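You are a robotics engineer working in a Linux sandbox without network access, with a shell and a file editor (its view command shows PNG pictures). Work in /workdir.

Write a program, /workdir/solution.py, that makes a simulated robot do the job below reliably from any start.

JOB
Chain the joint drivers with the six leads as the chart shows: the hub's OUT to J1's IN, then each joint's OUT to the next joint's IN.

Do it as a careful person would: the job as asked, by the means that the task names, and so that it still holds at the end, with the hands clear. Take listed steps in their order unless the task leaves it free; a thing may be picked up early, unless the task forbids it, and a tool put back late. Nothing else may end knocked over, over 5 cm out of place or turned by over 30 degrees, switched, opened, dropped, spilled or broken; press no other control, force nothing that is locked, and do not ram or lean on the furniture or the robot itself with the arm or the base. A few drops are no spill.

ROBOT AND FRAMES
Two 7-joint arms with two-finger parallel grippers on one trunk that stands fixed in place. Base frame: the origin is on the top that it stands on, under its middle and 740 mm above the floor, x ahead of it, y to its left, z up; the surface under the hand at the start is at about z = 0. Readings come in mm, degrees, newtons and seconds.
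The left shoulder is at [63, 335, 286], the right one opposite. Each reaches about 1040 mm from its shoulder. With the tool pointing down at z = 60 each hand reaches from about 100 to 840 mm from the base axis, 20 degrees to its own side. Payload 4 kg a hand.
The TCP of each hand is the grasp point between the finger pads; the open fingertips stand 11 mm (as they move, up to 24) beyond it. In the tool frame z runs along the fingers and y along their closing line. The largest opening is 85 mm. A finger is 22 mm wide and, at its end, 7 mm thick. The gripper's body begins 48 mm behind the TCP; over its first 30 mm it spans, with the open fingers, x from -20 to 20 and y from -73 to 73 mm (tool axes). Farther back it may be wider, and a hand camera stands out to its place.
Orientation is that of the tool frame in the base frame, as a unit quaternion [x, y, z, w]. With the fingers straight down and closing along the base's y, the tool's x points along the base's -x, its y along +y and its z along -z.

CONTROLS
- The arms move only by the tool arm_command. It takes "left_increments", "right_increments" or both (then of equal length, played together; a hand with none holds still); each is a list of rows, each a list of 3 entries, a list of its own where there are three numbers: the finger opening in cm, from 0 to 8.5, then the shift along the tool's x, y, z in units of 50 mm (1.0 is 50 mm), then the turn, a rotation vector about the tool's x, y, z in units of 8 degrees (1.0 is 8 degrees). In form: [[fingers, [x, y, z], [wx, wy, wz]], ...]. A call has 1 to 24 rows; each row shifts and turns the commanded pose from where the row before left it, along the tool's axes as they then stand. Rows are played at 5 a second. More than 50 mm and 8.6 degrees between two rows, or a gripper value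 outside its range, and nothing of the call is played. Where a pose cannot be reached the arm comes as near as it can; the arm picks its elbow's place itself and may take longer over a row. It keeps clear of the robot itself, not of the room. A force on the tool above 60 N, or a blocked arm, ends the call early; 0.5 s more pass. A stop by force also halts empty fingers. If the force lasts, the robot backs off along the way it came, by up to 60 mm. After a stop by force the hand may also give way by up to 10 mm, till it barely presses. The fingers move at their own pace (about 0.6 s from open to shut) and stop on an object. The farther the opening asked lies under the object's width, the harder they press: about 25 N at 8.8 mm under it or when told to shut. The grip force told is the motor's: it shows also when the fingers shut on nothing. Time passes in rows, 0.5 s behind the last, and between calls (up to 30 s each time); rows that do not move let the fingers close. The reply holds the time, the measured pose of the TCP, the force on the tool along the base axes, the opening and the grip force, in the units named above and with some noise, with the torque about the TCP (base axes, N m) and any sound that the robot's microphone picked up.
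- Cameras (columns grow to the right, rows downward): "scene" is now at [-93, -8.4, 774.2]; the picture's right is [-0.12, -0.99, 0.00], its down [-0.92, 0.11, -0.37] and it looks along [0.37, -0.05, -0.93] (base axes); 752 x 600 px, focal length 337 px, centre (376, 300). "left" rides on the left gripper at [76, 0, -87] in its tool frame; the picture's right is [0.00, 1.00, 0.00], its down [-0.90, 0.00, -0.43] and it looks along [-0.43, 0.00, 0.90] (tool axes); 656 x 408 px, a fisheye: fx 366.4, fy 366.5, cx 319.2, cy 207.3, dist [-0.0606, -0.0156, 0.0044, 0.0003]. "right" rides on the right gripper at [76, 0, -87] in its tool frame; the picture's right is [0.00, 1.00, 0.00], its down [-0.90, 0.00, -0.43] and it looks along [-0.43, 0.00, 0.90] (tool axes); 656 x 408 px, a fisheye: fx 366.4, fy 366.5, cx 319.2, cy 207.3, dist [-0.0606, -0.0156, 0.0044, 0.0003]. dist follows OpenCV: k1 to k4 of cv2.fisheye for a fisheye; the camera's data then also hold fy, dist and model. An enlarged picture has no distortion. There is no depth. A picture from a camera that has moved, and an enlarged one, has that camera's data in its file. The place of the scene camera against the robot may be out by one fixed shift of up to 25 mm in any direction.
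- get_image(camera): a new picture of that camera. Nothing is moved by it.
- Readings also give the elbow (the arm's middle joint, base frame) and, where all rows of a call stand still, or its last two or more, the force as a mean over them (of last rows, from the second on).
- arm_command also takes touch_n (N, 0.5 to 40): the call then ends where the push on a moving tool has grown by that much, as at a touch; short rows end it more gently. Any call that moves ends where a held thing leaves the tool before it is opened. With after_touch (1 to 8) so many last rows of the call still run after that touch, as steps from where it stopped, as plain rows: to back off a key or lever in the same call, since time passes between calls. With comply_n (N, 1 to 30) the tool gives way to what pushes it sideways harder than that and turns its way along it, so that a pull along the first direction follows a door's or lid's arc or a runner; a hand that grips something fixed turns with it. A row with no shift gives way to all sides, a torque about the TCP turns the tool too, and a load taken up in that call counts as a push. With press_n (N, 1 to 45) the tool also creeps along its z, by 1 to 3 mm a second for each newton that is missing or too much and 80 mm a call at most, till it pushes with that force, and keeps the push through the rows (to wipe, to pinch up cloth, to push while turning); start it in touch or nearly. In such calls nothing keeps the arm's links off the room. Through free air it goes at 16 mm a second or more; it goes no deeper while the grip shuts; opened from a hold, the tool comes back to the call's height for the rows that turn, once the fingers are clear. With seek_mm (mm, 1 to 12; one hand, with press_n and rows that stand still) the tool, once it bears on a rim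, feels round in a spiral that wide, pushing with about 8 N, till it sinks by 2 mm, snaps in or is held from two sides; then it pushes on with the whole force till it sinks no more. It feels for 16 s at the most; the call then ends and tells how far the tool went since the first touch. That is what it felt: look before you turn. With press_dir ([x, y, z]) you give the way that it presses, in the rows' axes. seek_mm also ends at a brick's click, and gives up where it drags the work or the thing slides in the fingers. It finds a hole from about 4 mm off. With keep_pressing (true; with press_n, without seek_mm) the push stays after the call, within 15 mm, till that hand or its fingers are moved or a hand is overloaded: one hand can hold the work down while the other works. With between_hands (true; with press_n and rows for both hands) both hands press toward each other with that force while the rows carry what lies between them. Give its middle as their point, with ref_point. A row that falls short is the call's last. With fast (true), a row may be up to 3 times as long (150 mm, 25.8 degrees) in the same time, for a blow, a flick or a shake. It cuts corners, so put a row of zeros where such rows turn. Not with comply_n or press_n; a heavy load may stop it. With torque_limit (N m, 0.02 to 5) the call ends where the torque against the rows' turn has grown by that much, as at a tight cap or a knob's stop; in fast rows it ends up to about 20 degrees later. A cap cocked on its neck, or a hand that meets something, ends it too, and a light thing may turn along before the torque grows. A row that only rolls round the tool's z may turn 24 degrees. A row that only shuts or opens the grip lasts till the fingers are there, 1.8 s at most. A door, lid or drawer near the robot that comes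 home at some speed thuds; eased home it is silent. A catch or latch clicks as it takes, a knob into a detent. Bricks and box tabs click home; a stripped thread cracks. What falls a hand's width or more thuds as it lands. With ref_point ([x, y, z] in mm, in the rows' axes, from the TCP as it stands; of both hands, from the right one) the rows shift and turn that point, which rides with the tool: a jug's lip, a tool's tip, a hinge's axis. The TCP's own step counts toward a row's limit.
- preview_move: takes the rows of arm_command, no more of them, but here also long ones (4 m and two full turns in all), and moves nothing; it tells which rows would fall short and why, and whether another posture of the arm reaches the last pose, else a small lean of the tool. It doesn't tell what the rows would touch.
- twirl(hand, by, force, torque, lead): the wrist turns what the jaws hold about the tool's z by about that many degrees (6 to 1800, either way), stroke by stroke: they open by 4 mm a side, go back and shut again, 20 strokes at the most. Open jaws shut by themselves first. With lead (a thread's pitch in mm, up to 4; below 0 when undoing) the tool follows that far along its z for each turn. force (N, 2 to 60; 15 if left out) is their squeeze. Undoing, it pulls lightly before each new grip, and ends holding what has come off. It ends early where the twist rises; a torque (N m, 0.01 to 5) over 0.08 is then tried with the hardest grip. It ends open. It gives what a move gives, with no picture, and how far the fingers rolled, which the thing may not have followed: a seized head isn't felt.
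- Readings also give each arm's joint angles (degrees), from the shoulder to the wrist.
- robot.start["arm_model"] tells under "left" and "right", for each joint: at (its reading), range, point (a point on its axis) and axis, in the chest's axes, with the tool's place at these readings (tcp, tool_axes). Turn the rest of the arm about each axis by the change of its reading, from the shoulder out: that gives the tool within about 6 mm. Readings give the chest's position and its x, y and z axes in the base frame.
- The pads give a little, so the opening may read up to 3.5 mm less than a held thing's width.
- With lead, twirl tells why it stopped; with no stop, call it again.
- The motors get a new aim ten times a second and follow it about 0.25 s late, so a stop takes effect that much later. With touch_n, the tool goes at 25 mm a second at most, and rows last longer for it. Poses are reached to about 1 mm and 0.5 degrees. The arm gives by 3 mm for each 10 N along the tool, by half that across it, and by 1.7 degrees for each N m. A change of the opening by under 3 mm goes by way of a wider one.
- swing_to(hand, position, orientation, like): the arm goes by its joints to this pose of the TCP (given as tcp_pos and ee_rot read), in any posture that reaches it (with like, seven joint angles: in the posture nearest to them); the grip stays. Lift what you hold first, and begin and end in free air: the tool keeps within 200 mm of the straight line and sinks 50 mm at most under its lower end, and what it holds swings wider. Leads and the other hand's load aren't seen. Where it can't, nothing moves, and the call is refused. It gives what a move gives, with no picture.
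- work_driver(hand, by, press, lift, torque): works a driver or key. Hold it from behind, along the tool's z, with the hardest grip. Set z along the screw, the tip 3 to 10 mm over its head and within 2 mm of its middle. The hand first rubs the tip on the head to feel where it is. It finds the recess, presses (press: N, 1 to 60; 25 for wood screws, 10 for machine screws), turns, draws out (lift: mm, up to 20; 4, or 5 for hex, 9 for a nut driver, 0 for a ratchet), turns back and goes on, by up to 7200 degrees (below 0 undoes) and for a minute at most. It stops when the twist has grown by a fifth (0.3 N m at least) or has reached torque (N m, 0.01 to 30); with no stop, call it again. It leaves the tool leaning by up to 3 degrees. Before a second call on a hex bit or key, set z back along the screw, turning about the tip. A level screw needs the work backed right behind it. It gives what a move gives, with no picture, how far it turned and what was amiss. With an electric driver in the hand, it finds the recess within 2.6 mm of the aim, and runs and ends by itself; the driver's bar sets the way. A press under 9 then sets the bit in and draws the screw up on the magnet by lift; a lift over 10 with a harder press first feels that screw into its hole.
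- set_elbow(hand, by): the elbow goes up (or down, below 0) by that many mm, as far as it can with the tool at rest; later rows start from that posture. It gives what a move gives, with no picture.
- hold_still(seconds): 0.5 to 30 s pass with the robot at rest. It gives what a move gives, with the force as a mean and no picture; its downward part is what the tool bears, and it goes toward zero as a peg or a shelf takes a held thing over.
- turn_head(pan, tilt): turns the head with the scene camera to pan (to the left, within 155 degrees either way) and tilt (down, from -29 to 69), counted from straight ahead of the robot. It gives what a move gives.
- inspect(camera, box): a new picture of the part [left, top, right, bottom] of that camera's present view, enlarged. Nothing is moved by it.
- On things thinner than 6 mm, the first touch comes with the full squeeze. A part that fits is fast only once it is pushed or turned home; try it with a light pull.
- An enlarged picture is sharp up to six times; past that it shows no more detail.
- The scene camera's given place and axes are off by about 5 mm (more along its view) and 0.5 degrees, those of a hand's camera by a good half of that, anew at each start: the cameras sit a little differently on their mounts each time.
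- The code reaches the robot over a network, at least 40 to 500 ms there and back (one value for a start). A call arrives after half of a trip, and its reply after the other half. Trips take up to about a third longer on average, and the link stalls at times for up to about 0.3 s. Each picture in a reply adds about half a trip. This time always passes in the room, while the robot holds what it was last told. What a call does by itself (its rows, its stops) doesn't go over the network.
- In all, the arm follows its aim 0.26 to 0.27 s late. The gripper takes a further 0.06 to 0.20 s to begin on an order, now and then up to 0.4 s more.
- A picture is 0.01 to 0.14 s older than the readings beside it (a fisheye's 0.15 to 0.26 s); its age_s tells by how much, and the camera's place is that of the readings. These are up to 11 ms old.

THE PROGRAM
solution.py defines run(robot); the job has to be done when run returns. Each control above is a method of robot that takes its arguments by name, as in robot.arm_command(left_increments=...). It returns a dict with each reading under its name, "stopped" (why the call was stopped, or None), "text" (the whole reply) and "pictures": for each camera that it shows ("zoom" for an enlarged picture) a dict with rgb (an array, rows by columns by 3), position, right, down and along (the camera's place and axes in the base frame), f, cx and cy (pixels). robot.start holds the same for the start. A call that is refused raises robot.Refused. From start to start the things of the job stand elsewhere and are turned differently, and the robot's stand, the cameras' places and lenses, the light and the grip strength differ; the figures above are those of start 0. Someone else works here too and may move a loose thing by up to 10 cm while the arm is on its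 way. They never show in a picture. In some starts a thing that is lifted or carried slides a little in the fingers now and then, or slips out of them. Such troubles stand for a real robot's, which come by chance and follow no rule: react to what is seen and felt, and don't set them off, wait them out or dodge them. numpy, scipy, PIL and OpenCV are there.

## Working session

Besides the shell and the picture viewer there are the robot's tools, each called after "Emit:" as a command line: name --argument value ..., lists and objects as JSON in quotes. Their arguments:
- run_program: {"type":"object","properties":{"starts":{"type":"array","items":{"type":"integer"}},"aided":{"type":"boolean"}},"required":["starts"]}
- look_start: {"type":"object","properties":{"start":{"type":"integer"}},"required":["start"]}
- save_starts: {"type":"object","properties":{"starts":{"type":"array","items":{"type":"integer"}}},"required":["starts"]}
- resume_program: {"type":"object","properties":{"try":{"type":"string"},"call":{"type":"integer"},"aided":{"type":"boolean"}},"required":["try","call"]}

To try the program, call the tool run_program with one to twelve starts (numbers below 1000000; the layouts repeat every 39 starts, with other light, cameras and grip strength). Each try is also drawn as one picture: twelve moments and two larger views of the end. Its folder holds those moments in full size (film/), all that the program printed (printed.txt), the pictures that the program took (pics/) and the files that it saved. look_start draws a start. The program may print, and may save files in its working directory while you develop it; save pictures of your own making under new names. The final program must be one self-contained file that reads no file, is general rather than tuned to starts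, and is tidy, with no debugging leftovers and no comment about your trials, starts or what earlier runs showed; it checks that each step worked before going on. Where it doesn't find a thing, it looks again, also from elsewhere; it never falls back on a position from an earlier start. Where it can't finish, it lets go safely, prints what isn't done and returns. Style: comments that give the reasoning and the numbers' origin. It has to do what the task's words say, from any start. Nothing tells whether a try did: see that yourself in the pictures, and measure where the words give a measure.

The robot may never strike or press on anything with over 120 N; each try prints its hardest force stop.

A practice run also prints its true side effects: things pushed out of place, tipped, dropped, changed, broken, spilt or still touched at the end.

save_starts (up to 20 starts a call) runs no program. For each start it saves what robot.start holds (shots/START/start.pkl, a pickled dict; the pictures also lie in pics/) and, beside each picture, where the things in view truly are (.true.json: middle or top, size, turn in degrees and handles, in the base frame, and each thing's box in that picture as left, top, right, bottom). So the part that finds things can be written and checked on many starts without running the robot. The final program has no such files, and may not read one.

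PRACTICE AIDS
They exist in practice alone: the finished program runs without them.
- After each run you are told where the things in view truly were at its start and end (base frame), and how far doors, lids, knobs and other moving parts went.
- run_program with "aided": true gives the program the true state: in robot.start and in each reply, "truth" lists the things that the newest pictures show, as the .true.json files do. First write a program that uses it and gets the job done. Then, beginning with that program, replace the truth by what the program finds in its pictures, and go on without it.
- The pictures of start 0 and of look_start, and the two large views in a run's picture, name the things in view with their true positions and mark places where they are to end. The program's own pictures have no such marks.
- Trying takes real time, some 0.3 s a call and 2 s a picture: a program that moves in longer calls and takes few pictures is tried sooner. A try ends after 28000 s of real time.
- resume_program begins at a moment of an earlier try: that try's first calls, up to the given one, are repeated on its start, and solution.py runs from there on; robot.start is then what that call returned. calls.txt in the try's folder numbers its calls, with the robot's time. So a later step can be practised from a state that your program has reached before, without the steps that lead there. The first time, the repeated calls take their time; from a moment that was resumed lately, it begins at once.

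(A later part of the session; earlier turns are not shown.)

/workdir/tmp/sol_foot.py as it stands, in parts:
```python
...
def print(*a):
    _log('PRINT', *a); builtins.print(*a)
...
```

View /workdir/tmp/gap.png

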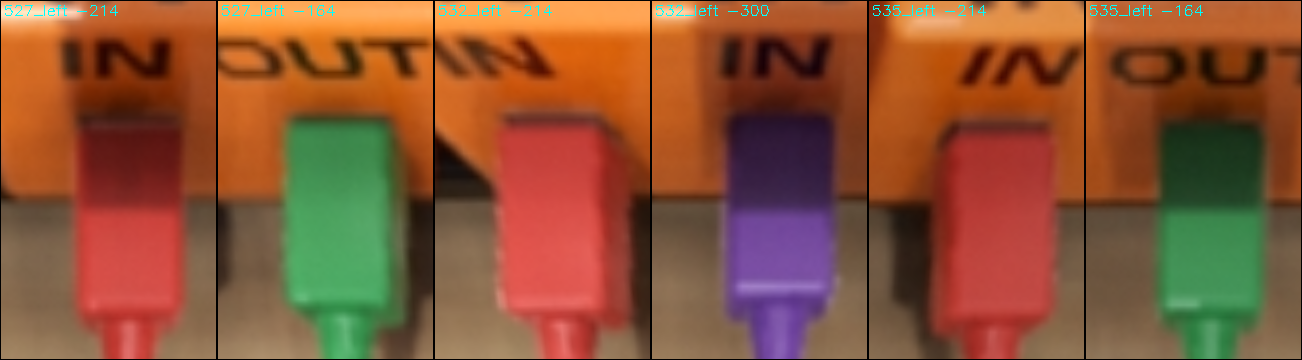

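```bash
cd /workdir && sed -n 1320,1364p solution.py; sed -n 1497,1680p solution.py
```

```text
    def insert(self, grip, socket):
        """Push the held plug, which stands before the socket, home. True if it snapped in."""
        arm, before = self.arm, self.before(socket)
        self.heard("snap")
        # A cable that runs over another lead lifts its plug's tail, so a nose that points down is allowed for
        # first. The tip of such a nose lay 2 mm low, on the bench; that of one which lay on something was high.
        for tilt, rise, seek in ((0, 0, None), (0, 2, 4), (9, 0, 8), (-9, -5, 5)):
            pose = pivoted(grip.pose(before), before, "y", -tilt)
            pose = shifted(pose if not tilt or arm.allows(pose) else grip.pose(before), [0, 0, rise])
            arm.go(pose, step=4)
            # The nose rubs with about 11 N and latches below 20 N.
            arm.press(self.row.ahead, 22, 2.4, **({"seek_mm": seek} if seek else {}))
            # The nose meets the box after 5 mm.
            entered = (arm.point - pose.point) @ self.row.ahead > 9
            if self.heard("snap") or entered and self.ease_in(grip, socket):
                return True
            arm.go(pose, step=4)
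            if entered:
                break
        return False

    def ease_in(self, grip, socket):
        """Free a nose that has wedged part way in, as one does that is over 5 degrees askew. True if it snaps."""
        arm, home = self.arm, self.row.seated(socket)
        # Rocked the one way, the plug lines up; rocked the other way, the socket turns it in the pads.
        for angle in (-11, 11):
            rocked = (pivoted(arm.pose, drawn_out(home, NOSE[1]), "y", share * angle) for share in (1, 0.5))
            pose = next(filter(arm.allows, rocked), None)
            if pose is not None:
                arm.press(self.row.ahead, 24, 0.8, [pose, arm.pose])
                if self.heard("snap"):
                    return True
        # At this force it creeps in the pads, which leaves it free to line up.
        arm.press(self.row.ahead, 38, 1.6)
        if self.heard("snap"):
            return True
        # By now it has crept so far that the hand meets the box. The socket holds it while the hand grips anew.
        arm.fingers(OPENING)
        arm.go(grip.pose(drawn_out(home, 6)), step=4)
        arm.fingers(0.0)
        arm.press(self.row.ahead, 24, 2.0)
        return self.heard("snap")

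    def put_down(self, move, clutter, twin, roll=0):
        self.finish(move, move is not None and self.deliver(move, link, whole, twin, clutter, around))

    def finish(self, move, snapped):
        self.let_go()
        if snapped:
            self.seated[move.socket], self.effort = move.plug.colour, 0.0
            self.check([move.socket])

    def deliver(self, move, link, whole, twin, clutter, around):
        """Take the plug that has just been gripped to its socket, or else to a handier place. True if it is in.

        Whole tells whether all of the lead is to be lifted on the way.
        """
        arm, grip, colour = move.arm, move.grip, move.plug.colour
        upright = not grip.on_body or 13.9 < arm.width < 16.5
        direct = move.direct and upright
        # A far lead that is merely dropped by its link lies in a heap, so a few moves are spent on getting a grip
        # that goes right on into the socket.
        rather_wait = (whole and not direct and (self.pushing_grips(move.socket) or not grip.on_body)
                       and sum(other.plug.colour == colour for other in self.tried) <= 3)
        # A cable that lies over the plug would ride along, and a plug on a long stretch of cable would dangle.
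        if clutter.covers(move.plug, grip.back) > 15 or grip.back > 50:
            move = self.slide_out(move, clutter)
            self.loose[colour] = [move.plug]
            if not grip.on_body or rather_wait:
                return False
        if whole and not rather_wait:
            move = self.fetch(move._replace(direct=direct), link)
            if move is None:
                return False
        elif not upright:
            # A lead whose bend stands on edge holds its plugs on their sides. It topples one way or the other.
            self.rolls += 1
            self.effort += 20
            self.put_down(move, around, twin, roll=45 * (-1) ** self.rolls)
            return False
        elif not move.direct:
            self.put_down(move, around, twin)
            return False
        if self.take_to_socket(move):
            return True
        if arm.width > 1.0:
            here = self.before(move.socket)._replace(colour=colour)
            move = move._replace(plug=here, handle=here, grip=grip.level)
            self.put_down(move, around, self.loose[colour][0] if whole else twin)
        return False

    def take_to_socket(self, move):
        """Carry the held plug to its socket and push it home. True if it snapped in."""
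        arm, (high, low) = move.arm, self.way_in(move)
        return (arm.go(*high, step=20) and arm.go(*low, step=5, touch_n=7)
                and arm.width > 10 and self.insert(move.grip.level, move.socket))

    def take_hold(self, socket, out, first):
        """Shut the fingers on a plug that stands so many mm out of its socket. Returns the grip, or None."""
        plug = drawn_out(self.row.seated(socket), out)
        for arm, grip in product(sorted(self.arms, key=lambda a: a is not first), PUSHING_GRIPS):
            if self.inserts(arm, grip, socket):
                self.use(arm)
                arm.opening = OPENING
                above, _, grasp = path = self.approach(grip, plug)
                way = arm.route(*path)
                if way is not None and arm.go(*way, above):
                    arm.go(grasp, step=5, touch_n=6)
                    arm.fingers(0.0)
                    return grip if arm.width > 12 else None
        return None

    def push_home(self, socket, out):
        """Press in a plug that stands out of its socket by so many mm. True if it is home."""
        grip, home = self.take_hold(socket, out, self.arm), False
        if grip is not None:
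            self.heard("snap")
            self.arm.press(self.row.ahead, 22, 2.0)
            # One that only seemed to stand out doesn't snap. If in doubt it is drawn out and put in anew.
            home = self.heard("snap") or out < 6
            if not home:
                self.draw_out(grip, socket)
                home = self.insert(grip, socket)
        self.let_go()
        return home

    def draw_out(self, grip, socket):
        self.arm.go(grip.pose(self.before(socket)), step=3)
        # This pop is no mishap.
        self.heard("pop")

    def start_over(self, link):
        """Pull out a lead's first plug and lift the lead by it, to free the second one from where it is stuck."""
        socket = next(socket for socket in link if socket in self.seated)
        self.effort = 0.0
        grip = self.take_hold(socket, 0.0, max(self.arms, key=lambda arm: arm.side * self.span(link).mean()))
        move = None
        if grip is not None:
            plug = self.before(socket)._replace(colour=self.seated.pop(socket))
            self.draw_out(grip, socket)
            move = self.fetch(Move(0.0, self.arm, plug, plug, socket, grip, True), link)
        self.finish(move, move is not None and self.take_to_socket(move))

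    def check(self, sockets, popped=False):
        """Look at these seated plugs; press in one that stands out and strike off one that is gone."""
        # A white plug mirrors its box and may seem 7 mm out, so unless something has popped, its snap counts for more.
        limit, picture, middle = 3 if popped else 8, None, np.inf
        for socket in sorted(sockets, key=self.row.aside):
            aside, colour = self.row.aside(socket), self.seated[socket]
            if abs(aside - middle) > 60:
                middle = aside + (50 if len(sockets) > 1 else 0)
                picture = self.look_at_row(middle)
            out = self.proud(picture, socket, colour)
            if out is None or out > limit:
                out = self.proud(self.look_at_row(aside, 130), socket, colour)
            if (out is None or out > limit) and not self.push_home(socket, out or 0.0):
                del self.seated[socket]

    def open_links(self):
        return [link for link in LINKS if not all(socket in self.seated for socket in link)]

    def work(self):
        for arm in self.arms[::-1]:
            arm.park()
        self.find_things()
        attempts = dict.fromkeys(LINKS, 0)
        while self.open_links():
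            link = self.open_links()[0]
            if link not in self.leads:
                self.leads[link] = self.choose_lead(link)
            attempts[link] += 1
            if attempts[link] > 40:
                raise GaveUp(f"the {self.leads[link]} lead won't go in")
            half_in = self.begun(link)
            try:
                if half_in and self.effort > self.PATIENCE:
                    self.start_over(link)
                else:
                    self.plug_in(link)
            except GaveUp:
                if not half_in or self.effort == np.inf:
                    raise
                self.effort = np.inf
            # A plug that is pulled out pops.
            while self.heard("pop"):
                self.check(list(self.seated), popped=True)
            if not self.open_links():
                self.check(list(self.seated))


def run(robot):
    job = Job(robot)
    try:
        job.work()
    except (GaveUp, Jammed, robot.Refused) as reason:
        print("Stopped:", reason)
    if job.arm is not None:
        job.let_go()
        job.arm.park()
    missing = [" ".join(socket) for link in LINKS for socket in link if socket not in job.seated]
    print("Not plugged: " + ", ".join(missing) if missing else "The chain is complete.")
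```

```bash
cd /workdir && python3 - <<'E'
import glob,os,numpy as np,cv2
from PIL import Image
fs=sorted(glob.glob('runs/043_start1079/pics/*.png'),key=lambda f:int(os.path.basename(f).split('_')[0]))
fs=[f for f in fs if ('left' in f or 'right' in f) and 480<int(os.path.basename(f).split('_')[0])<2150]
print(len(fs))
sel=[fs[int(i)] for i in np.linspace(0,len(fs)-1,30)]
T=[]
for f in sel:
    t=np.array(Image.open(f).convert('RGB').resize((328,204)))
    cv2.putText(t,os.path.basename(f)[:-4],(2,14),0,0.5,(0,255,255),1); T.append(t)
Image.fromarray(np.vstack([np.hstack(T[i:i+5]) for i in range(0,30,5)])).save('tmp/m1079.png')
E
```

```text
66
```

View /workdir/tmp/m1079.png

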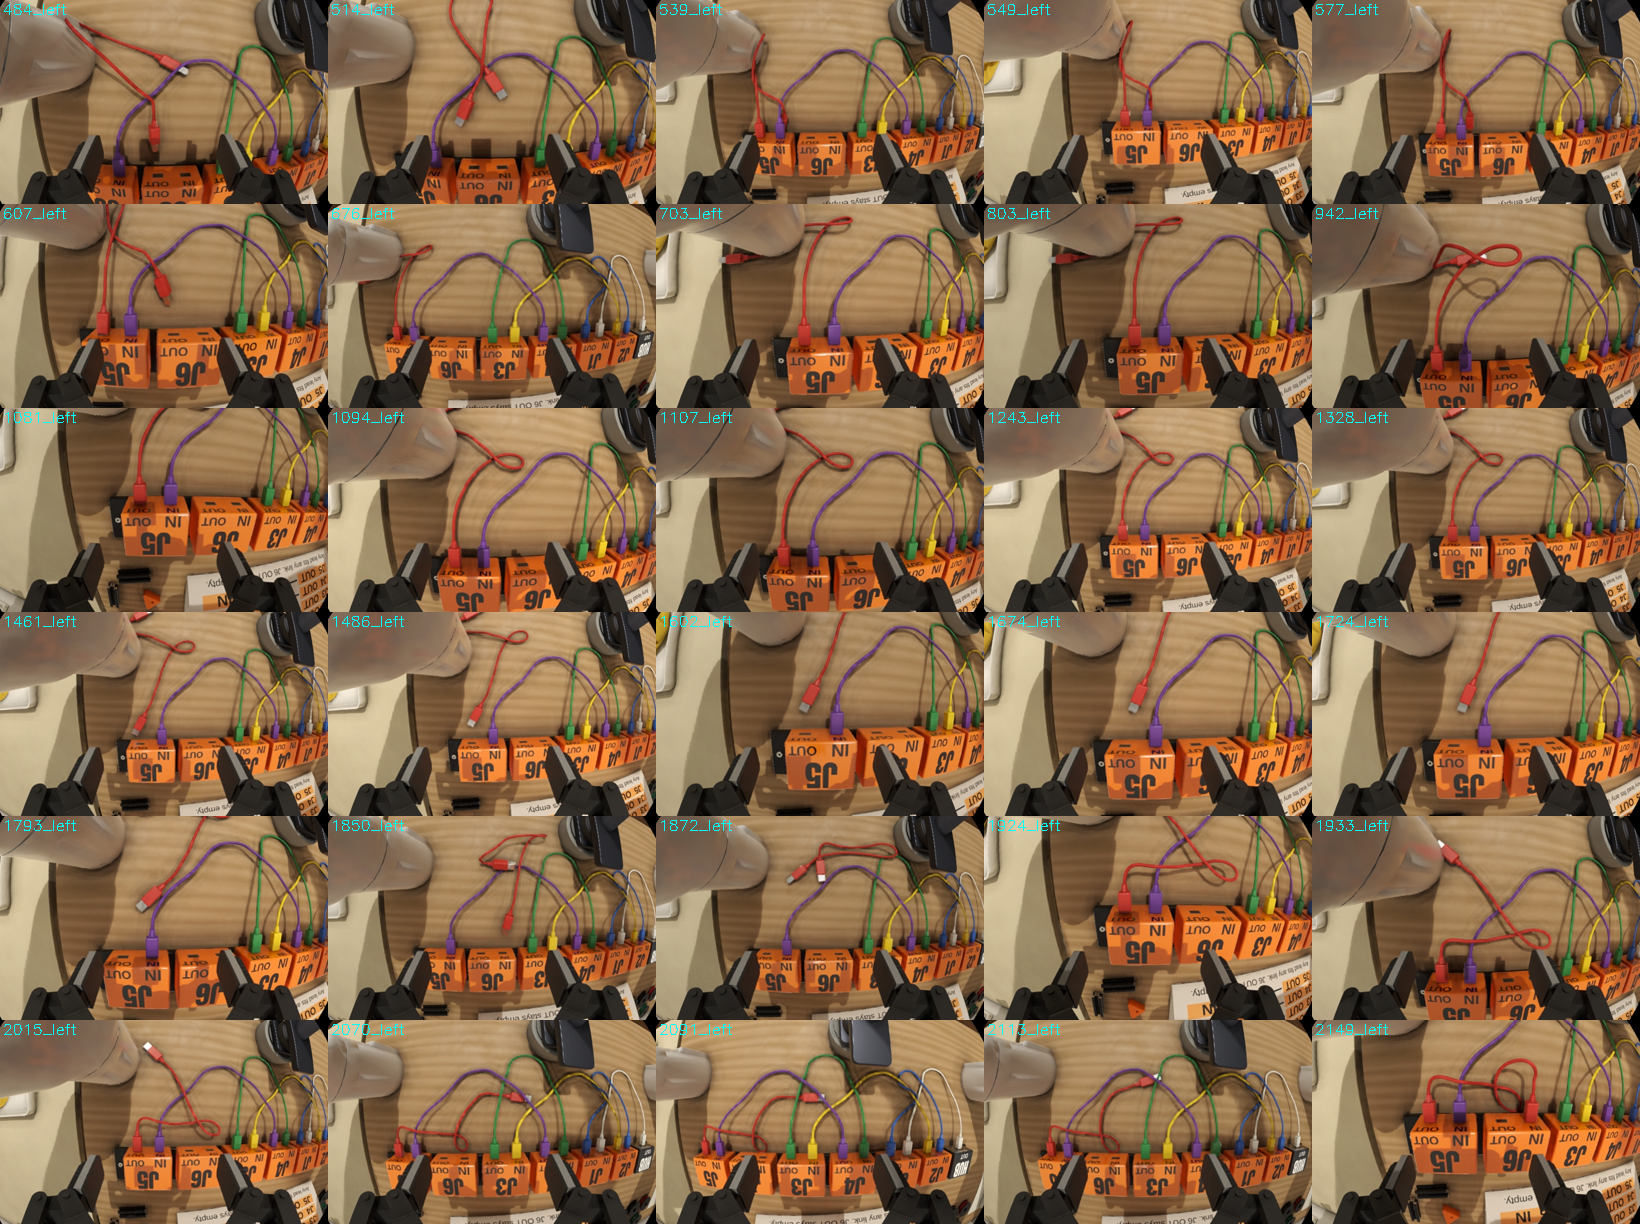

